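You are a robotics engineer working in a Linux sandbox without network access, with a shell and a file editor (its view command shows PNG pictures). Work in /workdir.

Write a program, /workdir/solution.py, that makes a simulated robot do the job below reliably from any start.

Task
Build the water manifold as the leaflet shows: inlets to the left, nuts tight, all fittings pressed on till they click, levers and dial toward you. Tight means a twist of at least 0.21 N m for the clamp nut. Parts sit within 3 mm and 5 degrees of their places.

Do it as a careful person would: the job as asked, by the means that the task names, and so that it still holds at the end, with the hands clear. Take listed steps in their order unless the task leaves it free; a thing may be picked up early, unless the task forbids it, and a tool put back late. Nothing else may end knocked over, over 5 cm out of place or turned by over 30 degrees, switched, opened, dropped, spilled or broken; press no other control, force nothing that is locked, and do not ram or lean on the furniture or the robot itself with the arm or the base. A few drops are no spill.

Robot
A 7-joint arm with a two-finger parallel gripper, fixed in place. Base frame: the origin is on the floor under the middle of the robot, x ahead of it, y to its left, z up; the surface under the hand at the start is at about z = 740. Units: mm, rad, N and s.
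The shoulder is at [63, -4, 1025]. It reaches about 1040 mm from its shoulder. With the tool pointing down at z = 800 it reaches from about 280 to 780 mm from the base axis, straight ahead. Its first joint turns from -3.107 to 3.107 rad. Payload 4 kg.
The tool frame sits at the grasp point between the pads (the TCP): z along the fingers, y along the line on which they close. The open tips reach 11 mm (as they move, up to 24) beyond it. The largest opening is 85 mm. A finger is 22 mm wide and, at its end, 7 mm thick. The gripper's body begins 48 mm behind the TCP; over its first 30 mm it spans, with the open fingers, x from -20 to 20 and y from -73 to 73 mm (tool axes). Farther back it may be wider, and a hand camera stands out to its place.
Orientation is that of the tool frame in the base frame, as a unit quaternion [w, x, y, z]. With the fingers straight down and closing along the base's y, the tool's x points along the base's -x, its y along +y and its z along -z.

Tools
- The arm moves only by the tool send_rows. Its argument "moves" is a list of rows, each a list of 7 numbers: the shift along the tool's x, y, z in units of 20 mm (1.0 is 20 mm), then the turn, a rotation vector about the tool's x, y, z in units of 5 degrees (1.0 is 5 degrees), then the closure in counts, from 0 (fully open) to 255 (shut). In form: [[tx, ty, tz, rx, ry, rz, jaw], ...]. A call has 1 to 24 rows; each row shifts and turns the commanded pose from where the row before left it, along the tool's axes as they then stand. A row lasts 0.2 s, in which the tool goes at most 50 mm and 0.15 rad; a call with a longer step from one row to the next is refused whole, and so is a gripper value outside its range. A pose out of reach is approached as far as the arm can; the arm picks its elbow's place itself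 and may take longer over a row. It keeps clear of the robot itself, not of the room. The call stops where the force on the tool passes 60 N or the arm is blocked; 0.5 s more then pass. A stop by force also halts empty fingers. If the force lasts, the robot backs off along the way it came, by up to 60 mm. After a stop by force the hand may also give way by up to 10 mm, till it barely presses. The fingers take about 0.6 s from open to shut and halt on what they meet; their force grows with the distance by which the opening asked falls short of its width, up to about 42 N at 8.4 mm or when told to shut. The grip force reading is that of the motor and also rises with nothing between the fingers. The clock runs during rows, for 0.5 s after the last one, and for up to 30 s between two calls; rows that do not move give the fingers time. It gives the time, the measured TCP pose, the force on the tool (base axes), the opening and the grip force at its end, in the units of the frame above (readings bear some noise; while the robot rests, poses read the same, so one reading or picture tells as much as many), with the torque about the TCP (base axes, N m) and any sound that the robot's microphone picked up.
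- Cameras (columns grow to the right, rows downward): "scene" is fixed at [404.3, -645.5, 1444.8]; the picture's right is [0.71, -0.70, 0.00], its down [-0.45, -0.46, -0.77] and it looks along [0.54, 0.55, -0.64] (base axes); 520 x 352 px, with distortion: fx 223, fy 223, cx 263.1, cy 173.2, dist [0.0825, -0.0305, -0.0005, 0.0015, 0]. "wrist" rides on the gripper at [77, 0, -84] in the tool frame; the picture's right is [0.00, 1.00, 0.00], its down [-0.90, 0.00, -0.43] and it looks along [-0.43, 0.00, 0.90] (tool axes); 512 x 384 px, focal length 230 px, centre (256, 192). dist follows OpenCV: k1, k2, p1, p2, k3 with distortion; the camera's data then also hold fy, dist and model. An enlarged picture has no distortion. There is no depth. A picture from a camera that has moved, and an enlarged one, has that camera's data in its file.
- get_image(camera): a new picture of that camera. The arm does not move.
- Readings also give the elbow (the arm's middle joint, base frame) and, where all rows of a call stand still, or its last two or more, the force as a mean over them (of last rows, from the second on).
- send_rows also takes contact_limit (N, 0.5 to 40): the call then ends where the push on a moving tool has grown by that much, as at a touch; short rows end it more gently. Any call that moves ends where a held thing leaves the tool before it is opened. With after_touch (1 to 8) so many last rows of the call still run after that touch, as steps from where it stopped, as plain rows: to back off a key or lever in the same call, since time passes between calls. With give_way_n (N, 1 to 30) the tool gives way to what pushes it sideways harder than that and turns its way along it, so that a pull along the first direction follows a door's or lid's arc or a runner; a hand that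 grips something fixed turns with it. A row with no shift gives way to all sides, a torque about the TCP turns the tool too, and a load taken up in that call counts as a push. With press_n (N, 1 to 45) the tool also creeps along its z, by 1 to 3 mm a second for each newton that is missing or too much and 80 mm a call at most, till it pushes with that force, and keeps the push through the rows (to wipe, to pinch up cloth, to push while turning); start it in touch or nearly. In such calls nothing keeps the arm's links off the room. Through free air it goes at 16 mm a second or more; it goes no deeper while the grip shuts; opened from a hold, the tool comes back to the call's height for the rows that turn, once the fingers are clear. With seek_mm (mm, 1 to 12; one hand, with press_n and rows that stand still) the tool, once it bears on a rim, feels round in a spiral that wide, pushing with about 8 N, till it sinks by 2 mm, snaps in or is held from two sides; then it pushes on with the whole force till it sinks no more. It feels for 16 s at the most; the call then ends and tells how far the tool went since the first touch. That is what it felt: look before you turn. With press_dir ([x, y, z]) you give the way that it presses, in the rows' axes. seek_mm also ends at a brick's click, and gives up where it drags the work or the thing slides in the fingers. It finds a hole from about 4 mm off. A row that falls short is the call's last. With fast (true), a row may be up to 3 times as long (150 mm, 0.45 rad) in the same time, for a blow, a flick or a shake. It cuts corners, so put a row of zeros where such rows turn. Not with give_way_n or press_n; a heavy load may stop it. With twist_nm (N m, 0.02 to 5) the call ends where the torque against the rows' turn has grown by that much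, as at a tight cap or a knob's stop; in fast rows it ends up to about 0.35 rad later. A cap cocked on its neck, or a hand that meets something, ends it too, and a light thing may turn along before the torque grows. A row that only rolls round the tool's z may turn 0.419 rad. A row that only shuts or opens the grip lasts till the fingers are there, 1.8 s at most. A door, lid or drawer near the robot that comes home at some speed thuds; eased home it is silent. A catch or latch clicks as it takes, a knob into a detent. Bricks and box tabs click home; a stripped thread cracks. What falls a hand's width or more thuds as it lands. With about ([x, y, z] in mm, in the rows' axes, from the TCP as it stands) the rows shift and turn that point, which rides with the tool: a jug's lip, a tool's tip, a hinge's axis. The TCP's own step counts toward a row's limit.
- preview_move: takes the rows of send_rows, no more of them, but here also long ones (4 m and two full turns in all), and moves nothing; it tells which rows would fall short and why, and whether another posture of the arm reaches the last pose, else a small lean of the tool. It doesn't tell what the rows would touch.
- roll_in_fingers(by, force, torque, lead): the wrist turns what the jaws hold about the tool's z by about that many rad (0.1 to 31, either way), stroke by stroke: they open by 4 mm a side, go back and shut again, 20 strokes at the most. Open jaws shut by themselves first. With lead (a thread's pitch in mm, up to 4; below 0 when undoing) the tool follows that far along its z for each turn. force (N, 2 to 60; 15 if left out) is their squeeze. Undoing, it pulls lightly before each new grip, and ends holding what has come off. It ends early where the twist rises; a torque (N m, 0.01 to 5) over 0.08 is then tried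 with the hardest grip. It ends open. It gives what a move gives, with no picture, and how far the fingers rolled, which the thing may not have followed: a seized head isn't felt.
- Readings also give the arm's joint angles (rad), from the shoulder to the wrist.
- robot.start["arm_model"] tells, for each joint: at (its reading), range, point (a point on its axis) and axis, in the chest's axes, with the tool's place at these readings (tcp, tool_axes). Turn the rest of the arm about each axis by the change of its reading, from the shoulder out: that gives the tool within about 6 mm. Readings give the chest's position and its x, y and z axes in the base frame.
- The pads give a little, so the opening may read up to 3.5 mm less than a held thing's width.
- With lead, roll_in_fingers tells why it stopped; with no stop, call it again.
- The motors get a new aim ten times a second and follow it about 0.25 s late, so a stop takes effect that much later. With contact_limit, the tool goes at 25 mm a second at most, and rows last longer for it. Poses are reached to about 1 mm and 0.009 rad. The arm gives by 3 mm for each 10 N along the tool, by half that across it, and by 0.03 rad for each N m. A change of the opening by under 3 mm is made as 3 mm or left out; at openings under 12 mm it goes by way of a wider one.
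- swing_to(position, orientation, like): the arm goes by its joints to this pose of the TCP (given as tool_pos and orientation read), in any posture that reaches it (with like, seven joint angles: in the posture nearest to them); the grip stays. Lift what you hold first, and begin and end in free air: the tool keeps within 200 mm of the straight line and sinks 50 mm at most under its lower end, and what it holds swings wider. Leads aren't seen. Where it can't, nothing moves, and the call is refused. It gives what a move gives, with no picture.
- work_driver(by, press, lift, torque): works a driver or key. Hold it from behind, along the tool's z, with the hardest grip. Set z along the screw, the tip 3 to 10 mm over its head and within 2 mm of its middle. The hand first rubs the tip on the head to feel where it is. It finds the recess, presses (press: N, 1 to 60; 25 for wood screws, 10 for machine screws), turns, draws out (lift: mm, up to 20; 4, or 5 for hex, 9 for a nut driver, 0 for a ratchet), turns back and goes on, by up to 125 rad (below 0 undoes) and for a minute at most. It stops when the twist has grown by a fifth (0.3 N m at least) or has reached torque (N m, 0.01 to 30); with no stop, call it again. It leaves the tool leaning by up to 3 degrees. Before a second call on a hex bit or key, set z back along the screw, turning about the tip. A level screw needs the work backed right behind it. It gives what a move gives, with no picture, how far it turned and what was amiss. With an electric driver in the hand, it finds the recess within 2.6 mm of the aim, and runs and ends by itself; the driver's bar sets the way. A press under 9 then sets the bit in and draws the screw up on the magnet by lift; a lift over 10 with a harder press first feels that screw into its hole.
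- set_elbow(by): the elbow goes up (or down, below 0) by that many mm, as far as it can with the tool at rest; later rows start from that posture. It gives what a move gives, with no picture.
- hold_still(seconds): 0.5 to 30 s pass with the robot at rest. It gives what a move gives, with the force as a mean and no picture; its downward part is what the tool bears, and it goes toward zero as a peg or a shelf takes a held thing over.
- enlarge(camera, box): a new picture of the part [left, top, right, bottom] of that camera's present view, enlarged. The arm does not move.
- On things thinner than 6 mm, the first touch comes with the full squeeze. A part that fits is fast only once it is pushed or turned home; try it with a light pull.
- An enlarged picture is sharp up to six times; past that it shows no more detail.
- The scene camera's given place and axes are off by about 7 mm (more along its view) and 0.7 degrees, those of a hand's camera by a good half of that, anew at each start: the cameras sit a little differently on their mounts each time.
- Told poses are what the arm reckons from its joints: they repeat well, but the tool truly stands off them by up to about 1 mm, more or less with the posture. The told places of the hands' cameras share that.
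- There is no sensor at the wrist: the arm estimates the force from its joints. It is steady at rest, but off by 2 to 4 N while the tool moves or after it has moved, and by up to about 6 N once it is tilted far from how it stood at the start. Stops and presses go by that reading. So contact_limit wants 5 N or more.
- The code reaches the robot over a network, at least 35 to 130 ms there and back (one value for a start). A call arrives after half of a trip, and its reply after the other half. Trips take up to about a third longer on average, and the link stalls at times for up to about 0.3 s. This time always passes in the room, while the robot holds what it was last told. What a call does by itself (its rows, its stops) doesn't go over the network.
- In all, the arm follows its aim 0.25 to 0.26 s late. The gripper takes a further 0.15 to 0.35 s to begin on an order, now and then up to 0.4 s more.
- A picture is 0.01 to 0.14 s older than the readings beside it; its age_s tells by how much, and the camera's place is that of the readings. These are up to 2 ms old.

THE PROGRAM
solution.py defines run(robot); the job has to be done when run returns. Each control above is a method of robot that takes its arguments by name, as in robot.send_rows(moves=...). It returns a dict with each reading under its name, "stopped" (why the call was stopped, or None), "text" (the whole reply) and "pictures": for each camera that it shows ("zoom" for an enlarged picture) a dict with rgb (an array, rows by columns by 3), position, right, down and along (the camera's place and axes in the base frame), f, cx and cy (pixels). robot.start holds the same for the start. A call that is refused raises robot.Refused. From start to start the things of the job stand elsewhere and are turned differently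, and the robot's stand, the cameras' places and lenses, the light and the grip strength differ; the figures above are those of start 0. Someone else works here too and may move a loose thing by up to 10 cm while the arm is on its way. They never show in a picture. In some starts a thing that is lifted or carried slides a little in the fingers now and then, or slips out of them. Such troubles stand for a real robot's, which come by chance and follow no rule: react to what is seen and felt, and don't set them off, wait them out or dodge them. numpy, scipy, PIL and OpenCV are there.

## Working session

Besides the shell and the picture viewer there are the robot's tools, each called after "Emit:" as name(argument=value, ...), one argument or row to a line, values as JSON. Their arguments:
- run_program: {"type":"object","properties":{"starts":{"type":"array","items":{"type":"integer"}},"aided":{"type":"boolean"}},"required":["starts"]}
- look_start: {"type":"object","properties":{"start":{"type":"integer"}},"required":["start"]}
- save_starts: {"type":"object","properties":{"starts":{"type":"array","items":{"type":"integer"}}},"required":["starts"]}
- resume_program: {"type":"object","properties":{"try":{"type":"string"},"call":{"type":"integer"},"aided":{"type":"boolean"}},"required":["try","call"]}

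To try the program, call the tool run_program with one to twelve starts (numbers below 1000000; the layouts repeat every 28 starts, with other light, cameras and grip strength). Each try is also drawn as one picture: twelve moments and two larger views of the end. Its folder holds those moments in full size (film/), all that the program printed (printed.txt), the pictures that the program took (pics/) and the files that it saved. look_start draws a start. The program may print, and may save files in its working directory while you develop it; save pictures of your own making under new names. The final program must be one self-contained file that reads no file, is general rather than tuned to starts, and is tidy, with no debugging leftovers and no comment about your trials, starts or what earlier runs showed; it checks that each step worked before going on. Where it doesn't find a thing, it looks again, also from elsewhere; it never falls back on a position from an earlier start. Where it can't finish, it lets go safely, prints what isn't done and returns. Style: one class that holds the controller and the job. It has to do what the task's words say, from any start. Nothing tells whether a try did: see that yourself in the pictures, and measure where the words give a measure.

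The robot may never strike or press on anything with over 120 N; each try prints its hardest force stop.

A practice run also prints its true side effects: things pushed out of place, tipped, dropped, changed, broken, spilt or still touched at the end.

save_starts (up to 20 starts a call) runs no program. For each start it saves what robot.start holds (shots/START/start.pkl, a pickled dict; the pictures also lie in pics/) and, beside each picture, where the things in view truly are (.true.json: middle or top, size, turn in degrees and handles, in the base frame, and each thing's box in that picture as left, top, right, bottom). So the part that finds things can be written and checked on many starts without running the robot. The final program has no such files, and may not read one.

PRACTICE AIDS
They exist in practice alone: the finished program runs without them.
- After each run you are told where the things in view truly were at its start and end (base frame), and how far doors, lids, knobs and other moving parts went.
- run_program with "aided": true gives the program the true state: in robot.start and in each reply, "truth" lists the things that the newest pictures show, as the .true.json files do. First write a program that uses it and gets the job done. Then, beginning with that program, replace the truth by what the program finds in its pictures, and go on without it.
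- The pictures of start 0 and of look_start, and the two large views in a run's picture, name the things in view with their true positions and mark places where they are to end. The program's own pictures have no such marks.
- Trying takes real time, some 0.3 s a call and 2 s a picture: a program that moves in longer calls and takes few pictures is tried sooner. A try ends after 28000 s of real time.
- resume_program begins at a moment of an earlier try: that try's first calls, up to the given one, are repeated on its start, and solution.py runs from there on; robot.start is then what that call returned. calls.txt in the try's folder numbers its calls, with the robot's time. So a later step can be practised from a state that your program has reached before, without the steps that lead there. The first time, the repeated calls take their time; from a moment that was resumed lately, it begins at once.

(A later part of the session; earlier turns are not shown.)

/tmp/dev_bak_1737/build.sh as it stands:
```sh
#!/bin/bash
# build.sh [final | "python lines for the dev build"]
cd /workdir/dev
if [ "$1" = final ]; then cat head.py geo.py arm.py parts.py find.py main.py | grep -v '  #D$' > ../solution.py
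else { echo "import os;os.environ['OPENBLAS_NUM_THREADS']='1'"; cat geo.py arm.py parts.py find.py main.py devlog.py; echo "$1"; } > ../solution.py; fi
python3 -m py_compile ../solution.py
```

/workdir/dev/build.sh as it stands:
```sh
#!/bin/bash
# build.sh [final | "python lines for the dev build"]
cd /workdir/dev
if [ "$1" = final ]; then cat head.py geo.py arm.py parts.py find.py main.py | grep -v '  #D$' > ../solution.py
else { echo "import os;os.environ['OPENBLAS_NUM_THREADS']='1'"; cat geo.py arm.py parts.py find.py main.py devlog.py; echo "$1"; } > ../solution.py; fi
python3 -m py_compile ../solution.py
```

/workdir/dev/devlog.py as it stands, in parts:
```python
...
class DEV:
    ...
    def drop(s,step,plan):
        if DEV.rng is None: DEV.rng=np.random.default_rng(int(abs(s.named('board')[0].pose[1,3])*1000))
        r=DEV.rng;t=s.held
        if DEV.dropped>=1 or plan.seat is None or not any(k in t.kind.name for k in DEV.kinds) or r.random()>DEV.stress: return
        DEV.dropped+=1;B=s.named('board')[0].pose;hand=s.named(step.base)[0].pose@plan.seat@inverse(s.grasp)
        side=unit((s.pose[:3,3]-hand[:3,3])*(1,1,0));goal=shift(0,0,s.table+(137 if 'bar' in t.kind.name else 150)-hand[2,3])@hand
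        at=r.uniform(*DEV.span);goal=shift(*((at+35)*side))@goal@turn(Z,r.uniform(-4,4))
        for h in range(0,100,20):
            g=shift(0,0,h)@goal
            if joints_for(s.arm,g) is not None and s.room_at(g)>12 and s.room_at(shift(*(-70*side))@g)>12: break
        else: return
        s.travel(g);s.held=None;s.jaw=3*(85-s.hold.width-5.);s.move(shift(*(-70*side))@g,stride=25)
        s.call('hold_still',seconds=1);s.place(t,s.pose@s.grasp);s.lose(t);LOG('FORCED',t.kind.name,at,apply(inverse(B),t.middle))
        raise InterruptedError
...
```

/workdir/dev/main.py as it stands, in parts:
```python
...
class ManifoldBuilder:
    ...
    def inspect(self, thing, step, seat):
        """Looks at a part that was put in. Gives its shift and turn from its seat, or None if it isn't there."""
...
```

Emit:
run_program(
  starts=[48,64,52,55,57,58,67,70],
)

```text
start 48: the program ran to its end; ended at 252 s after 143 calls; force stops 0; side effects: none; picture: runs/040_start48/film.png
truly, at the start (base frame, mm): red manifold bar middle [417.0, 563.0, 762.0], turned -51.0 degrees; blue manifold bar middle [385.0, 496.0, 762.0], turned -46.0 degrees; clamp strap middle [190.0, 781.0, 745.0], turned -138.0 degrees; clamp strap middle [655.0, 393.0, 745.0], turned 178.0 degrees; red push-fit valve middle [132.0, 449.0, 751.0], turned -170.0 degrees; red push-fit valve middle [18.0, 724.0, 751.0], turned 39.0 degrees; white stop cap middle [-17.0, 651.0, 753.0], turned 22.0 degrees; red push-fit valve middle [23.0, 832.0, 751.0], turned 110.0 degrees; red push-fit valve middle [123.0, 581.0, 751.0], turned -168.0 degrees; white stop cap middle [136.0, 664.0, 753.0], turned -90.0 degrees; blue push-fit valve middle [549.0, 207.0, 751.0], turned 138.0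 degrees; blue push-fit valve middle [717.0, 150.0, 751.0], turned -133.0 degrees; blue push-fit valve middle [660.0, 208.0, 751.0], turned -107.0 degrees; pressure gauge middle [413.0, 172.0, 751.0], turned -49.0 degrees; blue push-fit valve middle [485.0, 276.0, 753.0], turned -59.0 degrees; blue push-fit valve middle [573.0, 128.0, 751.0], turned -131.0 degrees
truly, at the end (base frame, mm): red manifold bar middle [345.0, 434.0, 786.0], turned -45.0 degrees; blue manifold bar middle [288.0, 378.0, 786.0], turned -45.0 degrees; clamp strap middle [190.0, 781.0, 745.0], turned -138.0 degrees; clamp strap middle [655.0, 393.0, 745.0], turned 178.0 degrees; red push-fit valve middle [132.0, 449.0, 751.0], turned -170.0 degrees; red push-fit valve middle [18.0, 724.0, 751.0], turned 39.0 degrees; white stop cap middle [-17.0, 651.0, 753.0], turned 22.0 degrees; red push-fit valve middle [23.0, 832.0, 751.0], turned 110.0 degrees; red push-fit valve middle [123.0, 581.0, 751.0], turned -168.0 degrees; white stop cap middle [136.0, 664.0, 753.0], turned -90.0 degrees; blue push-fit valve middle [549.0, 207.0, 751.0], turned 138.0 degrees; blue push-fit valve middle [717.0, 150.0, 751.0], turned -133.0 degrees; blue push-fit valve middle [660.0, 208.0, 751.0], turned -107.0 degrees; pressure gauge middle [413.0, 172.0, 751.0], turned -49.0 degrees; blue push-fit valve middle [485.0, 276.0, 753.0], turned -60.0 degrees; blue push-fit valve middle [573.0, 128.0, 751.0], turned -131.0 degrees
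Not finished: dev stop. Still to be put in: red bar, blue bar, strap, strap, nut, nut, red valve, red valve, red valve, red valve, cap, cap, blue valve, blue valve, blue valve, blue valve, blue valve, gauge
troubles 2 calls 143 t 252 cpu 43 wall 291

start 64: the program ran to its end; ended at 351 s after 207 calls; force stops 0; side effects: none; picture: runs/040_start64/film.png
truly, at the start (base frame, mm): red manifold bar middle [644.0, -46.0, 762.0], turned -99.0 degrees; blue manifold bar middle [568.0, -47.0, 762.0], turned -90.0 degrees; clamp strap middle [676.0, 232.0, 745.0], turned 34.0 degrees; clamp strap middle [591.0, -322.0, 745.0], turned -95.0 degrees; red push-fit valve middle [552.0, 230.0, 751.0], turned 142.0 degrees; red push-fit valve middle [601.0, 359.0, 751.0], turned 98.0 degrees; white stop cap middle [435.0, 285.0, 753.0], turned 10.0 degrees; red push-fit valve middle [331.0, 241.0, 751.0], turned -59.0 degrees; red push-fit valve middle [332.0, -33.0, 751.0], turned 80.0 degrees; white stop cap middle [431.0, 173.0, 753.0], turned 90.0 degrees; blue push-fit valve middle [524.0, -264.0, 751.0], turned -10.0 degrees; blue push-fit valve middle [470.0, -442.0, 751.0], turned -12.0 degrees; blue push-fit valve middle [391.0, -374.0, 751.0], turned 65.0 degrees; pressure gauge middle [491.0, -612.0, 751.0], turned 103.0 degrees; blue push-fit valve middle [423.0, -293.0, 751.0], turned -167.0 degrees; blue push-fit valve middle [632.0, -559.0, 751.0], turned -43.0 degrees
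truly, at the end (base frame, mm): red manifold bar middle [501.0, -38.0, 786.0], turned -90.0 degrees; blue manifold bar middle [420.0, -37.0, 786.0], turned -90.0 degrees; clamp strap middle [676.0, 232.0, 745.0], turned 34.0 degrees; clamp strap middle [591.0, -322.0, 745.0], turned -95.0 degrees; red push-fit valve middle [552.0, 230.0, 751.0], turned 142.0 degrees; red push-fit valve middle [601.0, 359.0, 751.0], turned 98.0 degrees; white stop cap middle [435.0, 285.0, 753.0], turned 10.0 degrees; red push-fit valve middle [331.0, 241.0, 751.0], turned -59.0 degrees; red push-fit valve middle [332.0, -33.0, 751.0], turned 80.0 degrees; white stop cap middle [431.0, 173.0, 753.0], turned 90.0 degrees; blue push-fit valve middle [524.0, -264.0, 751.0], turned -10.0 degrees; blue push-fit valve middle [470.0, -442.0, 751.0], turned -12.0 degrees; blue push-fit valve middle [391.0, -374.0, 751.0], turned 65.0 degrees; pressure gauge middle [491.0, -612.0, 751.0], turned 103.0 degrees; blue push-fit valve middle [423.0, -293.0, 751.0], turned -167.0 degrees; blue push-fit valve middle [632.0, -559.0, 751.0], turned -43.0 degrees
Not finished: dev stop. Still to be put in: red bar, blue bar, strap, strap, nut, nut, red valve, red valve, red valve, red valve, cap, cap, blue valve, blue valve, blue valve, blue valve, blue valve, gauge
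troubles 3 calls 207 t 350 cpu 80 wall 392

start 52: the program ran to its end; ended at 279 s after 162 calls; force stops 0; side effects: none; picture: runs/040_start52/film.png
truly, at the start (base frame, mm): red manifold bar middle [583.0, 415.0, 762.0], turned -43.0 degrees; blue manifold bar middle [468.0, 411.0, 762.0], turned -46.0 degrees; clamp strap middle [297.0, 725.0, 745.0], turned 131.0 degrees; clamp strap middle [822.0, 195.0, 745.0], turned 84.0 degrees; red push-fit valve middle [375.0, 194.0, 751.0], turned 130.0 degrees; red push-fit valve middle [265.0, 272.0, 751.0], turned -63.0 degrees; white stop cap middle [109.0, 656.0, 753.0], turned -39.0 degrees; red push-fit valve middle [123.0, 728.0, 751.0], turned -47.0 degrees; red push-fit valve middle [196.0, 552.0, 751.0], turned -84.0 degrees; white stop cap middle [55.0, 477.0, 753.0], turned -173.0 degrees; blue push-fit valve middle [585.0, 157.0, 751.0], turned 74.0 degrees; blue push-fit valve middle [331.0, 237.0, 751.0], turned -171.0 degrees; blue push-fit valve middle [560.0, -8.0, 751.0], turned -62.0 degrees; pressure gauge middle [412.0, 144.0, 751.0], turned -161.0 degrees; blue push-fit valve middle [801.0, 46.0, 751.0], turned -33.0 degrees; blue push-fit valve middle [500.0, 91.0, 751.0], turned -106.0 degrees
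truly, at the end (base frame, mm): red manifold bar middle [416.0, 363.0, 786.0], turned -45.0 degrees; blue manifold bar middle [358.0, 307.0, 786.0], turned -45.0 degrees; clamp strap middle [297.0, 725.0, 745.0], turned 131.0 degrees; clamp strap middle [822.0, 195.0, 745.0], turned 84.0 degrees; red push-fit valve middle [375.0, 194.0, 751.0], turned 130.0 degrees; red push-fit valve middle [265.0, 272.0, 751.0], turned -63.0 degrees; white stop cap middle [109.0, 656.0, 753.0], turned -39.0 degrees; red push-fit valve middle [123.0, 728.0, 751.0], turned -47.0 degrees; red push-fit valve middle [196.0, 552.0, 751.0], turned -84.0 degrees; white stop cap middle [55.0, 477.0, 753.0], turned -173.0 degrees; blue push-fit valve middle [585.0, 157.0, 751.0], turned 74.0 degrees; blue push-fit valve middle [331.0, 237.0, 751.0], turned -171.0 degrees; blue push-fit valve middle [560.0, -8.0, 751.0], turned -62.0 degrees; pressure gauge middle [412.0, 144.0, 751.0], turned -161.0 degrees; blue push-fit valve middle [801.0, 46.0, 751.0], turned -33.0 degrees; blue push-fit valve middle [500.0, 91.0, 751.0], turned -106.0 degrees
Not finished: dev stop. Still to be put in: red bar, blue bar, strap, strap, nut, nut, red valve, red valve, red valve, red valve, cap, cap, blue valve, blue valve, blue valve, blue valve, blue valve, gauge
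troubles 2 calls 162 t 279 cpu 50 wall 329

start 55: the program ran to its end; ended at 329 s after 202 calls; force stops 0; side effects: none; picture: runs/040_start55/film.png
truly, at the start (base frame, mm): red manifold bar middle [619.0, 22.0, 762.0], turned -89.0 degrees; blue manifold bar middle [568.0, 3.0, 762.0], turned -90.0 degrees; clamp strap middle [667.0, 316.0, 745.0], turned -88.0 degrees; clamp strap middle [590.0, -282.0, 745.0], turned 97.0 degrees; red push-fit valve middle [400.0, 523.0, 751.0], turned 105.0 degrees; red push-fit valve middle [515.0, 312.0, 751.0], turned 4.0 degrees; white stop cap middle [709.0, 408.0, 753.0], turned 1.0 degrees; red push-fit valve middle [591.0, 259.0, 751.0], turned -119.0 degrees; red push-fit valve middle [506.0, 401.0, 751.0], turned -47.0 degrees; white stop cap middle [370.0, 262.0, 753.0], turned -80.0 degrees; blue push-fit valve middle [363.0, 89.0, 751.0], turned 16.0 degrees; blue push-fit valve middle [384.0, -417.0, 751.0], turned 135.0 degrees; blue push-fit valve middle [608.0, -446.0, 751.0], turned -66.0 degrees; pressure gauge middle [576.0, -537.0, 751.0], turned -15.0 degrees; blue push-fit valve middle [361.0, -232.0, 751.0], turned -1.0 degrees; blue push-fit valve middle [484.0, -498.0, 751.0], turned 34.0 degrees
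truly, at the end (base frame, mm): red manifold bar middle [501.0, 13.0, 786.0], turned -90.0 degrees; blue manifold bar middle [419.0, 14.0, 786.0], turned -90.0 degrees; clamp strap middle [667.0, 316.0, 745.0], turned -88.0 degrees; clamp strap middle [590.0, -282.0, 745.0], turned 97.0 degrees; red push-fit valve middle [400.0, 523.0, 751.0], turned 105.0 degrees; red push-fit valve middle [515.0, 312.0, 751.0], turned 4.0 degrees; white stop cap middle [709.0, 408.0, 753.0], turned 1.0 degrees; red push-fit valve middle [591.0, 259.0, 751.0], turned -119.0 degrees; red push-fit valve middle [506.0, 401.0, 751.0], turned -47.0 degrees; white stop cap middle [370.0, 262.0, 753.0], turned -80.0 degrees; blue push-fit valve middle [363.0, 89.0, 751.0], turned 16.0 degrees; blue push-fit valve middle [384.0, -417.0, 751.0], turned 135.0 degrees; blue push-fit valve middle [608.0, -446.0, 751.0], turned -66.0 degrees; pressure gauge middle [576.0, -537.0, 751.0], turned -15.0 degrees; blue push-fit valve middle [361.0, -232.0, 751.0], turned -1.0 degrees; blue push-fit valve middle [484.0, -498.0, 751.0], turned 34.0 degrees
Not finished: dev stop. Still to be put in: red bar, blue bar, strap, strap, nut, nut, red valve, red valve, red valve, red valve, cap, cap, blue valve, blue valve, blue valve, blue valve, blue valve, gauge
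troubles 2 calls 202 t 329 cpu 61 wall 367

start 57: the program ran to its end; ended at 248 s after 146 calls; force stops 0; side effects: none; picture: runs/040_start57/film.png
truly, at the start (base frame, mm): red manifold bar middle [675.0, 3.0, 762.0], turned -90.0 degrees; blue manifold bar middle [618.0, 3.0, 762.0], turned -90.0 degrees; clamp strap middle [769.0, 368.0, 745.0], turned -73.0 degrees; clamp strap middle [606.0, -531.0, 745.0], turned -16.0 degrees; red push-fit valve middle [363.0, -84.0, 751.0], turned 21.0 degrees; red push-fit valve middle [568.0, 393.0, 751.0], turned -19.0 degrees; white stop cap middle [674.0, 383.0, 753.0], turned 143.0 degrees; red push-fit valve middle [681.0, 263.0, 751.0], turned 135.0 degrees; red push-fit valve middle [407.0, 321.0, 751.0], turned 141.0 degrees; white stop cap middle [744.0, 88.0, 753.0], turned -93.0 degrees; blue push-fit valve middle [367.0, -236.0, 751.0], turned -165.0 degrees; blue push-fit valve middle [543.0, -345.0, 751.0], turned 58.0 degrees; blue push-fit valve middle [757.0, -275.0, 751.0], turned 158.0 degrees; pressure gauge middle [634.0, -264.0, 751.0], turned 121.0 degrees; blue push-fit valve middle [618.0, -373.0, 751.0], turned -178.0 degrees; blue push-fit valve middle [609.0, -447.0, 751.0], turned 64.0 degrees
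truly, at the end (base frame, mm): red manifold bar middle [551.0, 14.0, 786.0], turned -90.0 degrees; blue manifold bar middle [470.0, 13.0, 786.0], turned -90.0 degrees; clamp strap middle [769.0, 368.0, 745.0], turned -73.0 degrees; clamp strap middle [606.0, -531.0, 745.0], turned -16.0 degrees; red push-fit valve middle [363.0, -84.0, 751.0], turned 21.0 degrees; red push-fit valve middle [568.0, 393.0, 751.0], turned -19.0 degrees; white stop cap middle [674.0, 383.0, 753.0], turned 143.0 degrees; red push-fit valve middle [681.0, 263.0, 751.0], turned 135.0 degrees; red push-fit valve middle [407.0, 321.0, 751.0], turned 141.0 degrees; white stop cap middle [744.0, 88.0, 753.0], turned -93.0 degrees; blue push-fit valve middle [367.0, -236.0, 751.0], turned -165.0 degrees; blue push-fit valve middle [543.0, -345.0, 751.0], turned 58.0 degrees; blue push-fit valve middle [757.0, -275.0, 751.0], turned 158.0 degrees; pressure gauge middle [634.0, -264.0, 751.0], turned 121.0 degrees; blue push-fit valve middle [618.0, -373.0, 751.0], turned -178.0 degrees; blue push-fit valve middle [609.0, -447.0, 751.0], turned 64.0 degrees
Not finished: dev stop. Still to be put in: red bar, blue bar, strap, strap, nut, nut, red valve, red valve, red valve, red valve, cap, cap, blue valve, blue valve, blue valve, blue valve, blue valve, gauge
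troubles 2 calls 146 t 247 cpu 45 wall 282

start 58: the program ran to its end; ended at 262 s after 149 calls; force stops 0; side effects: none; picture: runs/040_start58/film.png
truly, at the start (base frame, mm): red manifold bar middle [678.0, 126.0, 762.0], turned -90.0 degrees; blue manifold bar middle [622.0, 113.0, 762.0], turned -88.0 degrees; clamp strap middle [700.0, 498.0, 745.0], turned -71.0 degrees; clamp strap middle [711.0, -150.0, 745.0], turned 54.0 degrees; red push-fit valve middle [451.0, 590.0, 751.0], turned 77.0 degrees; red push-fit valve middle [632.0, 659.0, 751.0], turned 94.0 degrees; white stop cap middle [586.0, 356.0, 753.0], turned 126.0 degrees; red push-fit valve middle [429.0, 460.0, 751.0], turned 84.0 degrees; red push-fit valve middle [749.0, 283.0, 751.0], turned 3.0 degrees; white stop cap middle [390.0, 135.0, 753.0], turned 89.0 degrees; blue push-fit valve middle [492.0, -214.0, 751.0], turned -72.0 degrees; blue push-fit valve middle [608.0, -253.0, 751.0], turned 115.0 degrees; blue push-fit valve middle [383.0, 50.0, 751.0], turned 140.0 degrees; pressure gauge middle [389.0, -127.0, 751.0], turned -11.0 degrees; blue push-fit valve middle [472.0, -310.0, 751.0], turned -58.0 degrees; blue push-fit valve middle [379.0, -317.0, 751.0], turned 164.0 degrees
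truly, at the end (base frame, mm): red manifold bar middle [551.0, 114.0, 786.0], turned -90.0 degrees; blue manifold bar middle [470.0, 112.0, 786.0], turned -90.0 degrees; clamp strap middle [700.0, 498.0, 745.0], turned -71.0 degrees; clamp strap middle [711.0, -150.0, 745.0], turned 54.0 degrees; red push-fit valve middle [451.0, 590.0, 751.0], turned 77.0 degrees; red push-fit valve middle [632.0, 659.0, 751.0], turned 94.0 degrees; white stop cap middle [586.0, 356.0, 753.0], turned 126.0 degrees; red push-fit valve middle [429.0, 460.0, 751.0], turned 84.0 degrees; red push-fit valve middle [749.0, 283.0, 751.0], turned 3.0 degrees; white stop cap middle [390.0, 135.0, 753.0], turned 89.0 degrees; blue push-fit valve middle [492.0, -214.0, 751.0], turned -72.0 degrees; blue push-fit valve middle [608.0, -253.0, 751.0], turned 115.0 degrees; blue push-fit valve middle [383.0, 50.0, 751.0], turned 140.0 degrees; pressure gauge middle [389.0, -127.0, 751.0], turned -11.0 degrees; blue push-fit valve middle [472.0, -310.0, 751.0], turned -58.0 degrees; blue push-fit valve middle [379.0, -317.0, 751.0], turned 164.0 degrees
Not finished: dev stop. Still to be put in: red bar, blue bar, strap, strap, nut, nut, red valve, red valve, red valve, red valve, cap, cap, blue valve, blue valve, blue valve, blue valve, blue valve, gauge
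troubles 2 calls 149 t 261 cpu 56 wall 304

start 67: the program ran to its end; ended at 268 s after 151 calls; force stops 0; side effects: none; picture: runs/040_start67/film.png
truly, at the start (base frame, mm): red manifold bar middle [767.0, 78.0, 762.0], turned -104.0 degrees; blue manifold bar middle [673.0, 55.0, 762.0], turned 91.0 degrees; clamp strap middle [640.0, 417.0, 745.0], turned 69.0 degrees; clamp strap middle [693.0, -307.0, 745.0], turned 90.0 degrees; red push-fit valve middle [451.0, 394.0, 751.0], turned 114.0 degrees; red push-fit valve middle [550.0, 354.0, 751.0], turned 23.0 degrees; white stop cap middle [573.0, 480.0, 753.0], turned -83.0 degrees; red push-fit valve middle [747.0, 552.0, 751.0], turned -171.0 degrees; red push-fit valve middle [817.0, 391.0, 751.0], turned -76.0 degrees; white stop cap middle [671.0, 525.0, 753.0], turned 125.0 degrees; blue push-fit valve middle [464.0, -469.0, 751.0], turned -65.0 degrees; blue push-fit valve middle [545.0, -336.0, 751.0], turned 95.0 degrees; blue push-fit valve middle [458.0, -125.0, 751.0], turned 164.0 degrees; pressure gauge middle [572.0, -221.0, 751.0], turned 127.0 degrees; blue push-fit valve middle [608.0, -487.0, 751.0], turned 120.0 degrees; blue push-fit valve middle [804.0, -170.0, 751.0], turned 96.0 degrees
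truly, at the end (base frame, mm): red manifold bar middle [600.0, 64.0, 786.0], turned -90.0 degrees; blue manifold bar middle [520.0, 63.0, 786.0], turned -90.0 degrees; clamp strap middle [640.0, 417.0, 745.0], turned 69.0 degrees; clamp strap middle [693.0, -307.0, 745.0], turned 90.0 degrees; red push-fit valve middle [451.0, 394.0, 751.0], turned 114.0 degrees; red push-fit valve middle [550.0, 354.0, 751.0], turned 23.0 degrees; white stop cap middle [573.0, 480.0, 753.0], turned -83.0 degrees; red push-fit valve middle [747.0, 552.0, 751.0], turned -171.0 degrees; red push-fit valve middle [817.0, 391.0, 751.0], turned -76.0 degrees; white stop cap middle [671.0, 525.0, 753.0], turned 125.0 degrees; blue push-fit valve middle [464.0, -469.0, 751.0], turned -65.0 degrees; blue push-fit valve middle [545.0, -336.0, 751.0], turned 95.0 degrees; blue push-fit valve middle [458.0, -125.0, 751.0], turned 164.0 degrees; pressure gauge middle [572.0, -221.0, 751.0], turned 127.0 degrees; blue push-fit valve middle [608.0, -487.0, 751.0], turned 120.0 degrees; blue push-fit valve middle [804.0, -170.0, 751.0], turned 96.0 degrees
Not finished: dev stop. Still to be put in: red bar, blue bar, strap, strap, nut, nut, red valve, red valve, red valve, red valve, cap, cap, blue valve, blue valve, blue valve, blue valve, blue valve, gauge
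troubles 2 calls 151 t 268 cpu 50 wall 301

start 70: the program ran to its end; ended at 321 s after 185 calls; force stops 0; side effects: none; picture: runs/040_start70/film.png
truly, at the start (base frame, mm): red manifold bar middle [637.0, -182.0, 762.0], turned -90.0 degrees; blue manifold bar middle [568.0, -197.0, 762.0], turned -90.0 degrees; clamp strap middle [523.0, 83.0, 745.0], turned -84.0 degrees; clamp strap middle [638.0, -636.0, 745.0], turned 16.0 degrees; red push-fit valve middle [740.0, 53.0, 751.0], turned 81.0 degrees; red push-fit valve middle [333.0, -16.0, 751.0], turned 129.0 degrees; white stop cap middle [673.0, 265.0, 753.0], turned 170.0 degrees; red push-fit valve middle [381.0, 91.0, 751.0], turned -156.0 degrees; red push-fit valve middle [685.0, 155.0, 751.0], turned 145.0 degrees; white stop cap middle [333.0, -101.0, 753.0], turned 139.0 degrees; blue push-fit valve middle [323.0, -411.0, 751.0], turned -134.0 degrees; blue push-fit valve middle [500.0, -637.0, 751.0], turned 1.0 degrees; blue push-fit valve middle [520.0, -479.0, 751.0], turned -171.0 degrees; pressure gauge middle [433.0, -431.0, 751.0], turned 84.0 degrees; blue push-fit valve middle [522.0, -407.0, 751.0], turned -97.0 degrees; blue push-fit valve middle [403.0, -661.0, 751.0], turned -96.0 degrees
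truly, at the end (base frame, mm): red manifold bar middle [500.0, -188.0, 786.0], turned -90.0 degrees; blue manifold bar middle [420.0, -187.0, 786.0], turned -90.0 degrees; clamp strap middle [523.0, 83.0, 745.0], turned -84.0 degrees; clamp strap middle [638.0, -636.0, 745.0], turned 16.0 degrees; red push-fit valve middle [740.0, 53.0, 751.0], turned 81.0 degrees; red push-fit valve middle [333.0, -16.0, 751.0], turned 129.0 degrees; white stop cap middle [673.0, 265.0, 753.0], turned 170.0 degrees; red push-fit valve middle [381.0, 91.0, 751.0], turned -156.0 degrees; red push-fit valve middle [685.0, 155.0, 751.0], turned 145.0 degrees; white stop cap middle [333.0, -101.0, 753.0], turned 139.0 degrees; blue push-fit valve middle [323.0, -411.0, 751.0], turned -134.0 degrees; blue push-fit valve middle [500.0, -637.0, 751.0], turned 1.0 degrees; blue push-fit valve middle [520.0, -479.0, 751.0], turned -171.0 degrees; pressure gauge middle [433.0, -431.0, 751.0], turned 84.0 degrees; blue push-fit valve middle [522.0, -407.0, 751.0], turned -97.0 degrees; blue push-fit valve middle [403.0, -661.0, 751.0], turned -96.0 degrees
Not finished: dev stop. Still to be put in: red bar, blue bar, strap, strap, nut, nut, red valve, red valve, red valve, red valve, cap, cap, blue valve, blue valve, blue valve, blue valve, blue valve, gauge
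troubles 3 calls 185 t 321 cpu 62 wall 358
```

```bash
cd /workdir; for d in runs/040_start*; do echo "== ${d##*_}: $(awk '/FORCED/{f=1} f' $d/log.txt | grep 'FORCED\|pick\|find\|LOST\|BLOCKED\|DROP\| down\|rake' | grep -v TROUB | sed -E 's/^#[0-9]+ [0-9]+s p[0-9]+ //; s/blue bar //; s/find \(\(([0-9.]+ [0-9]+)\).*/find \1/; s/(pick [0-9.]+).*/\1/; s/plan .*rake.*/rake/; s/down \[[^]]*\] \[[^ ]* [^ ]* ([^]]*)\].*/down \1/; s/LOST.*\] /LOST /; s/(FORCED [0-9]+).*/\1/' | tr '\n' ';')"; done; cat > dev/brief.sh <<'E'
#!/bin/bash
# brief.sh RUNNO : what followed each forced drop
for d in /workdir/runs/$1_start*; do echo "== ${d##*_}: $(grep 'FORCED\|pick\|find\|LOST\|BLOCKED\|DROP\| down\|rake\|== step\|Runtime\|inspect' $d/log.txt | awk '/FORCED/{f=1} /== step/{f=0} f' | grep -v 'TROUBLE Int' | sed -E 's/^#[0-9]+ [0-9]+s p[0-9]+ //; s/find ([a-z ]+) \(\(([0-9.]+ [0-9]+)\).*/find \2/; s/pick [a-z ]+ ([0-9.]+).*/pick \1/; s/plan .*rake.*/rake/; s/down \[[^]]*\] \[[^ ]* [^ ]* ([^]]*)\].*/down \1/; s/LOST.*\] /LOST /; s/inspect.*\] /insp /; s/TROUBLE RuntimeError(\([^)]*\)).*/GAVEUP\1/; s/BLOCKED.*/BLOCKED/; s/FORCED/\n  FORCED/' | tr '\n' ';' | sed 's/;;/\n/g' | cut -c1-${2:-420})"; done
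E
chmod +x dev/brief.sh
```

```text
== start48: FORCED 38;find 1.18 6;pick 14.80;down 1.2;pick 26.00;
== start52: FORCED 46;find 1.24 20;pick 15.40;down -0.3;LOST 0.13 True;find 1.34 0;pick 25.90;
== start55: FORCED 65;find 1.24 90;pick 14.70;down 0.3;rake;rake;LOST 0.15 True;find 1.23 90;rake;rake;LOST 0.22 True;find 1.18 0;pick 26.00;
== start57: FORCED 35;find 1.22 6;pick 14.80;down -0.1;pick 26.00;
== start58: FORCED 31;find 1.14 126;pick 36.80;down -0.6;LOST 0.27 True;find 1.32 0;pick 26.10;
== start64: FORCED 27;find 1.43 141;pick 35.90;down -1.3;LOST 0.21 True;find 1.32 89;rake;rake;LOST 0.20 True;find 1.28 0;pick 26.00;DROP [421.2 -49.5 825.3];find 1.23 0;pick 26.00;
== start67: FORCED 85;find 1.19 89;rake;rake;LOST 0.12 True;find 1.38 0;pick 25.90;
== start70: FORCED 83;find 1.23 0;find 1.19 0;find 1.33 0;pick 26.00;
```

```bash
cd /workdir; sed -i "s/(137 if 'bar' in t.kind.name else 150)/(137 if 'bar' in t.kind.name else 105)/" dev/devlog.py; dev/build.sh "DEV.stress=1;DEV.kinds=('strap','nut');DEV.span=(-35,45);DEV.stop_at=6"
```

```text
(no output)
```

Emit:
run_program(
  starts=[48,64,52,55,57,70],
)

```text
start 48: the program ran to its end; ended at 688 s after 353 calls; force stops 0; side effects: none; picture: runs/041_start48/film.png
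truly, at the start (base frame, mm): red manifold bar middle [417.0, 563.0, 762.0], turned -51.0 degrees; blue manifold bar middle [385.0, 496.0, 762.0], turned -46.0 degrees; clamp strap middle [190.0, 781.0, 745.0], turned -138.0 degrees; clamp strap middle [655.0, 393.0, 745.0], turned 178.0 degrees; red push-fit valve middle [132.0, 449.0, 751.0], turned -170.0 degrees; red push-fit valve middle [18.0, 724.0, 751.0], turned 39.0 degrees; white stop cap middle [-17.0, 651.0, 753.0], turned 22.0 degrees; red push-fit valve middle [23.0, 832.0, 751.0], turned 110.0 degrees; red push-fit valve middle [123.0, 581.0, 751.0], turned -168.0 degrees; white stop cap middle [136.0, 664.0, 753.0], turned -90.0 degrees; blue push-fit valve middle [549.0, 207.0, 751.0], turned 138.0 degrees; blue push-fit valve middle [717.0, 150.0, 751.0], turned -133.0 degrees; blue push-fit valve middle [660.0, 208.0, 751.0], turned -107.0 degrees; pressure gauge middle [413.0, 172.0, 751.0], turned -49.0 degrees; blue push-fit valve middle [485.0, 276.0, 753.0], turned -59.0 degrees; blue push-fit valve middle [573.0, 128.0, 751.0], turned -131.0 degrees
truly, at the end (base frame, mm): red manifold bar middle [345.0, 434.0, 786.0], turned -45.0 degrees; blue manifold bar middle [288.0, 378.0, 786.0], turned -45.0 degrees; clamp strap middle [421.0, 304.0, 795.0], turned -136.0 degrees; clamp strap middle [219.0, 503.0, 795.0], turned -135.0 degrees; red push-fit valve middle [132.0, 449.0, 751.0], turned -170.0 degrees; red push-fit valve middle [18.0, 724.0, 751.0], turned 39.0 degrees; white stop cap middle [-17.0, 651.0, 753.0], turned 22.0 degrees; red push-fit valve middle [23.0, 832.0, 751.0], turned 110.0 degrees; red push-fit valve middle [113.0, 588.0, 751.0], turned -173.0 degrees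; white stop cap middle [130.0, 706.0, 753.0], turned -83.0 degrees; blue push-fit valve middle [549.0, 207.0, 751.0], turned 138.0 degrees; blue push-fit valve middle [717.0, 150.0, 751.0], turned -133.0 degrees; blue push-fit valve middle [660.0, 208.0, 751.0], turned -107.0 degrees; pressure gauge middle [413.0, 172.0, 751.0], turned -49.0 degrees; blue push-fit valve middle [485.0, 276.0, 753.0], turned -60.0 degrees; blue push-fit valve middle [573.0, 128.0, 751.0], turned -131.0 degrees
Not finished: dev stop. Still to be put in: red bar, blue bar, strap, strap, nut, nut, red valve, red valve, red valve, red valve, cap, cap, blue valve, blue valve, blue valve, blue valve, blue valve, gauge
troubles 9 calls 353 t 687 cpu 59 wall 627

start 64: the program ran to its end; ended at 4004 s after 2212 calls; force stops 3, the hardest at 70 N; side effects: none; picture: runs/041_start64/film.png
truly, at the start (base frame, mm): red manifold bar middle [644.0, -46.0, 762.0], turned -99.0 degrees; blue manifold bar middle [568.0, -47.0, 762.0], turned -90.0 degrees; clamp strap middle [676.0, 232.0, 745.0], turned 34.0 degrees; clamp strap middle [591.0, -322.0, 745.0], turned -95.0 degrees; red push-fit valve middle [552.0, 230.0, 751.0], turned 142.0 degrees; red push-fit valve middle [601.0, 359.0, 751.0], turned 98.0 degrees; white stop cap middle [435.0, 285.0, 753.0], turned 10.0 degrees; red push-fit valve middle [331.0, 241.0, 751.0], turned -59.0 degrees; red push-fit valve middle [332.0, -33.0, 751.0], turned 80.0 degrees; white stop cap middle [431.0, 173.0, 753.0], turned 90.0 degrees; blue push-fit valve middle [524.0, -264.0, 751.0], turned -10.0 degrees; blue push-fit valve middle [470.0, -442.0, 751.0], turned -12.0 degrees; blue push-fit valve middle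 [391.0, -374.0, 751.0], turned 65.0 degrees; pressure gauge middle [491.0, -612.0, 751.0], turned 103.0 degrees; blue push-fit valve middle [423.0, -293.0, 751.0], turned -167.0 degrees; blue push-fit valve middle [632.0, -559.0, 751.0], turned -43.0 degrees
truly, at the end (base frame, mm): red manifold bar middle [501.0, -38.0, 786.0], turned -90.0 degrees; blue manifold bar middle [420.0, -38.0, 786.0], turned -90.0 degrees; clamp strap middle [459.0, 100.0, 804.0], turned 0.0 degrees; clamp strap middle [483.0, 83.0, 795.0], turned 0.0 degrees; red push-fit valve middle [552.0, 230.0, 751.0], turned 142.0 degrees; red push-fit valve middle [601.0, 359.0, 751.0], turned 98.0 degrees; white stop cap middle [435.0, 285.0, 753.0], turned 10.0 degrees; red push-fit valve middle [331.0, 241.0, 751.0], turned -59.0 degrees; red push-fit valve middle [332.0, -33.0, 751.0], turned 80.0 degrees; white stop cap middle [431.0, 173.0, 753.0], turned 90.0 degrees; blue push-fit valve middle [524.0, -264.0, 751.0], turned -10.0 degrees; blue push-fit valve middle [470.0, -442.0, 751.0], turned -12.0 degrees; blue push-fit valve middle [391.0, -374.0, 751.0], turned 65.0 degrees; pressure gauge middle [491.0, -612.0, 751.0], turned 103.0 degrees; blue push-fit valve middle [423.0, -293.0, 751.0], turned -167.0 degrees; blue push-fit valve middle [632.0, -559.0, 751.0], turned -43.0 degrees
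Not finished: dev stop. Still to be put in: red bar, blue bar, strap, strap, nut, nut, red valve, red valve, red valve, red valve, cap, cap, blue valve, blue valve, blue valve, blue valve, blue valve, gauge
troubles 24 calls 2212 t 4003 cpu 241 wall 5341

start 52: the program ran to its end; ended at 841 s after 509 calls; force stops 0; side effects: none; picture: runs/041_start52/film.png
truly, at the start (base frame, mm): red manifold bar middle [583.0, 415.0, 762.0], turned -43.0 degrees; blue manifold bar middle [468.0, 411.0, 762.0], turned -46.0 degrees; clamp strap middle [297.0, 725.0, 745.0], turned 131.0 degrees; clamp strap middle [822.0, 195.0, 745.0], turned 84.0 degrees; red push-fit valve middle [375.0, 194.0, 751.0], turned 130.0 degrees; red push-fit valve middle [265.0, 272.0, 751.0], turned -63.0 degrees; white stop cap middle [109.0, 656.0, 753.0], turned -39.0 degrees; red push-fit valve middle [123.0, 728.0, 751.0], turned -47.0 degrees; red push-fit valve middle [196.0, 552.0, 751.0], turned -84.0 degrees; white stop cap middle [55.0, 477.0, 753.0], turned -173.0 degrees; blue push-fit valve middle [585.0, 157.0, 751.0], turned 74.0 degrees; blue push-fit valve middle [331.0, 237.0, 751.0], turned -171.0 degrees; blue push-fit valve middle [560.0, -8.0, 751.0], turned -62.0 degrees; pressure gauge middle [412.0, 144.0, 751.0], turned -161.0 degrees; blue push-fit valve middle [801.0, 46.0, 751.0], turned -33.0 degrees; blue push-fit valve middle [500.0, 91.0, 751.0], turned -106.0 degrees
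truly, at the end (base frame, mm): red manifold bar middle [416.0, 363.0, 786.0], turned -45.0 degrees; blue manifold bar middle [358.0, 307.0, 786.0], turned -45.0 degrees; clamp strap middle [291.0, 432.0, 795.0], turned -135.0 degrees; clamp strap middle [599.0, 164.0, 745.0], turned 61.0 degrees; red push-fit valve middle [375.0, 194.0, 751.0], turned 130.0 degrees; red push-fit valve middle [265.0, 272.0, 751.0], turned -63.0 degrees; white stop cap middle [109.0, 656.0, 753.0], turned -39.0 degrees; red push-fit valve middle [123.0, 728.0, 751.0], turned -47.0 degrees; red push-fit valve middle [196.0, 552.0, 751.0], turned -84.0 degrees; white stop cap middle [55.0, 477.0, 753.0], turned -173.0 degrees; blue push-fit valve middle [685.0, 93.0, 751.0], turned 79.0 degrees; blue push-fit valve middle [331.0, 237.0, 751.0], turned -171.0 degrees; blue push-fit valve middle [560.0, -8.0, 751.0], turned -62.0 degrees; pressure gauge middle [412.0, 144.0, 751.0], turned -161.0 degrees; blue push-fit valve middle [801.0, 46.0, 751.0], turned -33.0 degrees; blue push-fit valve middle [500.0, 91.0, 751.0], turned -106.0 degrees
Not finished: dev stop. Still to be put in: red bar, blue bar, strap, strap, nut, nut, red valve, red valve, red valve, red valve, cap, cap, blue valve, blue valve, blue valve, blue valve, blue valve, gauge
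troubles 10 calls 509 t 841 cpu 60 wall 701

start 55: the program ran to its end; ended at 898 s after 515 calls; force stops 0; side effects: none; picture: runs/041_start55/film.png
truly, at the start (base frame, mm): red manifold bar middle [619.0, 22.0, 762.0], turned -89.0 degrees; blue manifold bar middle [568.0, 3.0, 762.0], turned -90.0 degrees; clamp strap middle [667.0, 316.0, 745.0], turned -88.0 degrees; clamp strap middle [590.0, -282.0, 745.0], turned 97.0 degrees; red push-fit valve middle [400.0, 523.0, 751.0], turned 105.0 degrees; red push-fit valve middle [515.0, 312.0, 751.0], turned 4.0 degrees; white stop cap middle [709.0, 408.0, 753.0], turned 1.0 degrees; red push-fit valve middle [591.0, 259.0, 751.0], turned -119.0 degrees; red push-fit valve middle [506.0, 401.0, 751.0], turned -47.0 degrees; white stop cap middle [370.0, 262.0, 753.0], turned -80.0 degrees; blue push-fit valve middle [363.0, 89.0, 751.0], turned 16.0 degrees; blue push-fit valve middle [384.0, -417.0, 751.0], turned 135.0 degrees; blue push-fit valve middle [608.0, -446.0, 751.0], turned -66.0 degrees; pressure gauge middle [576.0, -537.0, 751.0], turned -15.0 degrees; blue push-fit valve middle [361.0, -232.0, 751.0], turned -1.0 degrees; blue push-fit valve middle [484.0, -498.0, 751.0], turned 34.0 degrees
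truly, at the end (base frame, mm): red manifold bar middle [500.0, 12.0, 786.0], turned -90.0 degrees; blue manifold bar middle [421.0, 13.0, 786.0], turned -90.0 degrees; clamp strap middle [481.0, -130.0, 801.0], turned 177.0 degrees; clamp strap middle [461.0, 150.0, 795.0], turned -180.0 degrees; red push-fit valve middle [400.0, 523.0, 751.0], turned 105.0 degrees; red push-fit valve middle [515.0, 312.0, 751.0], turned 4.0 degrees; white stop cap middle [709.0, 408.0, 753.0], turned 1.0 degrees; red push-fit valve middle [591.0, 259.0, 751.0], turned -119.0 degrees; red push-fit valve middle [506.0, 401.0, 751.0], turned -47.0 degrees; white stop cap middle [370.0, 262.0, 753.0], turned -80.0 degrees; blue push-fit valve middle [363.0, 89.0, 751.0], turned 16.0 degrees; blue push-fit valve middle [384.0, -417.0, 751.0], turned 135.0 degrees; blue push-fit valve middle [608.0, -446.0, 751.0], turned -66.0 degrees; pressure gauge middle [576.0, -537.0, 751.0], turned -15.0 degrees; blue push-fit valve middle [361.0, -232.0, 751.0], turned -1.0 degrees; blue push-fit valve middle [484.0, -498.0, 751.0], turned 34.0 degrees
Not finished: dev stop. Still to be put in: red bar, blue bar, strap, strap, nut, nut, red valve, red valve, red valve, red valve, cap, cap, blue valve, blue valve, blue valve, blue valve, blue valve, gauge
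troubles 9 calls 515 t 898 cpu 79 wall 811

start 57: the program ran to its end; ended at 11493 s after 1232 calls; force stops 2, the hardest at 65 N; side effects: none; picture: runs/041_start57/film.png
truly, at the start (base frame, mm): red manifold bar middle [675.0, 3.0, 762.0], turned -90.0 degrees; blue manifold bar middle [618.0, 3.0, 762.0], turned -90.0 degrees; clamp strap middle [769.0, 368.0, 745.0], turned -73.0 degrees; clamp strap middle [606.0, -531.0, 745.0], turned -16.0 degrees; red push-fit valve middle [363.0, -84.0, 751.0], turned 21.0 degrees; red push-fit valve middle [568.0, 393.0, 751.0], turned -19.0 degrees; white stop cap middle [674.0, 383.0, 753.0], turned 143.0 degrees; red push-fit valve middle [681.0, 263.0, 751.0], turned 135.0 degrees; red push-fit valve middle [407.0, 321.0, 751.0], turned 141.0 degrees; white stop cap middle [744.0, 88.0, 753.0], turned -93.0 degrees; blue push-fit valve middle [367.0, -236.0, 751.0], turned -165.0 degrees; blue push-fit valve middle [543.0, -345.0, 751.0], turned 58.0 degrees; blue push-fit valve middle [757.0, -275.0, 751.0], turned 158.0 degrees; pressure gauge middle [634.0, -264.0, 751.0], turned 121.0 degrees; blue push-fit valve middle [618.0, -373.0, 751.0], turned -178.0 degrees; blue push-fit valve middle [609.0, -447.0, 751.0], turned 64.0 degrees
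truly, at the end (base frame, mm): red manifold bar middle [551.0, 14.0, 786.0], turned -90.0 degrees; blue manifold bar middle [470.0, 14.0, 786.0], turned -90.0 degrees; clamp strap middle [511.0, 149.0, 795.0], turned 180.0 degrees; clamp strap middle [496.0, 223.0, 751.0], turned 2.0 degrees; red push-fit valve middle [363.0, -84.0, 751.0], turned 21.0 degrees; red push-fit valve middle [568.0, 393.0, 751.0], turned -19.0 degrees; white stop cap middle [519.0, 279.0, 753.0], turned 114.0 degrees; red push-fit valve middle [700.0, -39.0, 751.0], turned 90.0 degrees; red push-fit valve middle [407.0, 321.0, 751.0], turned 141.0 degrees; white stop cap middle [744.0, 88.0, 753.0], turned -93.0 degrees; blue push-fit valve middle [367.0, -236.0, 751.0], turned -165.0 degrees; blue push-fit valve middle [543.0, -345.0, 751.0], turned 58.0 degrees; blue push-fit valve middle [757.0, -275.0, 751.0], turned 158.0 degrees; pressure gauge middle [634.0, -264.0, 751.0], turned 121.0 degrees; blue push-fit valve middle [618.0, -373.0, 751.0], turned -178.0 degrees; blue push-fit valve middle [609.0, -447.0, 751.0], turned 64.0 degrees
Not finished: dev stop. Still to be put in: red bar, blue bar, strap, strap, nut, nut, red valve, red valve, red valve, red valve, cap, cap, blue valve, blue valve, blue valve, blue valve, blue valve, gauge
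troubles 6 calls 1232 t 11492 cpu 88 wall 8666

start 70: the program ran to its end; ended at 897 s after 507 calls; force stops 0; side effects: none; picture: runs/041_start70/film.png
truly, at the start (base frame, mm): red manifold bar middle [637.0, -182.0, 762.0], turned -90.0 degrees; blue manifold bar middle [568.0, -197.0, 762.0], turned -90.0 degrees; clamp strap middle [523.0, 83.0, 745.0], turned -84.0 degrees; clamp strap middle [638.0, -636.0, 745.0], turned 16.0 degrees; red push-fit valve middle [740.0, 53.0, 751.0], turned 81.0 degrees; red push-fit valve middle [333.0, -16.0, 751.0], turned 129.0 degrees; white stop cap middle [673.0, 265.0, 753.0], turned 170.0 degrees; red push-fit valve middle [381.0, 91.0, 751.0], turned -156.0 degrees; red push-fit valve middle [685.0, 155.0, 751.0], turned 145.0 degrees; white stop cap middle [333.0, -101.0, 753.0], turned 139.0 degrees; blue push-fit valve middle [323.0, -411.0, 751.0], turned -134.0 degrees; blue push-fit valve middle [500.0, -637.0, 751.0], turned 1.0 degrees; blue push-fit valve middle [520.0, -479.0, 751.0], turned -171.0 degrees; pressure gauge middle [433.0, -431.0, 751.0], turned 84.0 degrees; blue push-fit valve middle [522.0, -407.0, 751.0], turned -97.0 degrees; blue push-fit valve middle [403.0, -661.0, 751.0], turned -96.0 degrees
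truly, at the end (base frame, mm): red manifold bar middle [500.0, -188.0, 786.0], turned -90.0 degrees; blue manifold bar middle [420.0, -188.0, 786.0], turned -90.0 degrees; clamp strap middle [472.0, 8.0, 771.0], turned 26.0 degrees; clamp strap middle [461.0, -50.0, 795.0], turned 0.0 degrees; red push-fit valve middle [740.0, 53.0, 751.0], turned 81.0 degrees; red push-fit valve middle [333.0, -16.0, 751.0], turned 129.0 degrees; white stop cap middle [673.0, 265.0, 753.0], turned 170.0 degrees; red push-fit valve middle [381.0, 91.0, 751.0], turned -156.0 degrees; red push-fit valve middle [685.0, 155.0, 751.0], turned 145.0 degrees; white stop cap middle [333.0, -101.0, 753.0], turned 139.0 degrees; blue push-fit valve middle [323.0, -411.0, 751.0], turned -134.0 degrees; blue push-fit valve middle [500.0, -637.0, 751.0], turned 1.0 degrees; blue push-fit valve middle [520.0, -479.0, 751.0], turned -171.0 degrees; pressure gauge middle [433.0, -431.0, 751.0], turned 84.0 degrees; blue push-fit valve middle [522.0, -407.0, 751.0], turned -97.0 degrees; blue push-fit valve middle [403.0, -661.0, 751.0], turned -96.0 degrees
Not finished: dev stop. Still to be put in: red bar, blue bar, strap, strap, nut, nut, red valve, red valve, red valve, red valve, cap, cap, blue valve, blue valve, blue valve, blue valve, blue valve, gauge
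troubles 8 calls 507 t 896 cpu 88 wall 804
```

```bash
cd /workdir; dev/brief.sh 041 520
```

```text
== start48: ;  FORCED strap -29.00 [-32.6 204.5 103.3];find 1.59 0;LOST 0.47 False;find 1.50 90;pick 22.00;insp 1.00
  FORCED strap -1.89 [-23.7 -178.5 103.7];find 0.66 0;find 0.80 0;find 1.01 0;find 0.96 0;GAVEUP('no strap is to be found')
  FORCED nut 3.14 [20.3 125.1 105.5];find 1.21 0;find 0.84 0;LOST 0.52 False;find 1.61 0;find strap ();pick 30.80;insp 0.74
  FORCED nut -3.83 [6.4 -112.5 105.0];find 1.01 89;find 0.69 0;find 1.11 89;find 0.84 0;find 1.13 77;find 0.47 0;find 1.11 77;find 0.58 0;GAVEUP('no nut can be taken from where it lies');
== start52: ;  FORCED strap 27.46 [-3.1 143.9 103.6];find 1.22 0;pick 22.10;DROP strap [249.8 503.0 832.6];find 1.52 0;pick 22.10;insp 1.00
  FORCED strap 11.93 [-15.7 -133.5 104.4];find 1.07 0;find 1.06 0;find 1.38 0;find 1.05 0;GAVEUP('no strap is to be found')
  FORCED nut 22.97 [-9.9 142.9 103.8];find 1.66 0;find 0.49 0;pick 32.00;insp 0.80
  FORCED nut 14.93 [-15.1 -136.1 104.5];find 1.25 89;find 1.01 12;LOST 0.09 True;find 0.53 89;find 0.72 18;find 0.64 90;find 0.78 0;find 0.75 89;find 0.58 0;find 0.94 90;find 0.58 0;find 1.31 90;find 1.36 0;find 1.22 90;find 0.54 0;find 1.18 90;find strap ();GAVEUP('no nut can be taken from where it lies');
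== start55: ;  FORCED strap -6.13 [-12.4 188.9 104.1];find 1.54 0;pick 22.10;insp 0.97
  FORCED strap 35.62 [0.6 -148.9 104.1];find 0.84 0;find 0.84 0;find 0.94 7;find 0.93 0;GAVEUP('no strap is to be found')
  FORCED nut 10.99 [-14.5 131.7 104.1];find 0.78 90;find 0.59 6;find 1.20 89;find 0.78 0;pick 32.00;insp 0.76
  FORCED nut -15.45 [4.7 -200.4 104.3];find 1.78 0;find 0.83 0;pick 32.00;insp 0.62;LOST 0.62 True;find 0.99 44;find 0.92 1;find 0.92 28;find 0.64 5;find 0.73 28;find 0.87 0;find 0.65 1;find 0.87 0;find 0.87 89;find 0.97 7;find 1.20 0;find 1.09 0;find 1.02 89;find 0.99 0;find 1.02 89;find 0.99 0;find 1.09 90;find 0.78 0;find 0.95 90;find 1.00 0;find 0.95 90;find 1.00 0;find 0.96 0;find 0.77 0;find 1.03 89;find 0.96 7;find 1.18 0;find 1.15 0;GAVEUP('no nut can be taken from where it lies');
== start57: ;  FORCED strap -25.76 [4.7 210.1 103.8];find 0.94 0;find 0.75 0;pick 24.80;down 5.8;pick 57.60;down -0.3;rake;rake;pick 22.00;down -0.0;pick 22.00;insp 1.00
  FORCED nut -26.70 [16.1 90.6 104.5];find 1.19 0;find 1.12 0;LOST 0.38 True;find 1.06 32;LOST 0.47 True;find 0.98 0;find 1.27 0;LOST 0.38 True;find 1.12 1;pick 32.00;insp 0.85;LOST 0.38 False;find 0.94 4;find 0.91 0;find 0.86 5;pick 32.00;insp 0.87;pick 32.00;insp 0.93;pick 32.00;insp 0.79;pick 32.00;insp 0.90;pick 32.00;insp 0.85;pick 32.00;insp 0.89;pick 32.00;insp 0.82;pick 32.00;insp 0.83;pick 32.00;insp 0.89;pick 32.00;insp 0.80;pick 32.00;insp 0.81;pick 32.00;insp 0.90;pick 32.00;insp 0.81;pick 32.00;insp 0.
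  FORCED nut 14.01 [-0.1 -170.8 103.7];find 0.86 90;find 0.54 0;find 1.10 89;find 0.85 0;pick 31.20;down 1.1;pick 32.00;insp 0.63;
== start64: ;  FORCED strap 1.78 [-10.1 181.4 104.4];find 1.05 0;find 0.84 5;pick 22.10;down -0.2;pick 22.10;down -0.5;pick 22.10;DROP strap [620.8 140.9 790.9];find 1.45 0;find 1.03 2;pick 22.10;down -0.4;pick 22.10;down -0.4;pick 22.10;down -0.7;pick 22.10;down -0.5;pick 22.10;down -0.7;pick 22.10;down -0.5;pick 22.10;down -0.1;pick 22.10;down 0.3;pick 22.10;DROP strap [461.4 99.9 835.8];find 1.28 2;find 1.14 2;find 1.08 0;find 0.81 0;find 0.79 0;find 1.03 0;find 0.90 0;GAVEUP('no strap is to be found')
  FORCED nut 14.98 [-4.1 130.3 103.2];find 1.69 0;find 1.03 0;pick 32.00;insp 0.10;LOST 0.15 True;find 0.91 0;find 0.58 0;find 1.19 90;find 0.76 0;pick 31.20;insp 0.17
  FORCED nut 27.98 [0.3 -156.4 103.5];find 1.06 0;find 0.76 0;LOST 0.48 True;find 1.07 0;find 0.86 5;find 1.09 0;find 0.81 0;LOST 0.56 True;find 1.13 0;find 0.82 10;GAVEUP('no nut can be taken from where it lies');
== start70: ;  FORCED strap 13.35 [-9.5 130.3 104.6];find 0.88 0;find 0.81 0;rake;rake;pick 22.00;down -0.6;pick 22.00;insp 0.99
  FORCED nut 17.73 [-0.3 131.7 105.0];find 0.98 0;find 0.73 0;find 0.67 90;pick 31.20;insp 0.86;
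```

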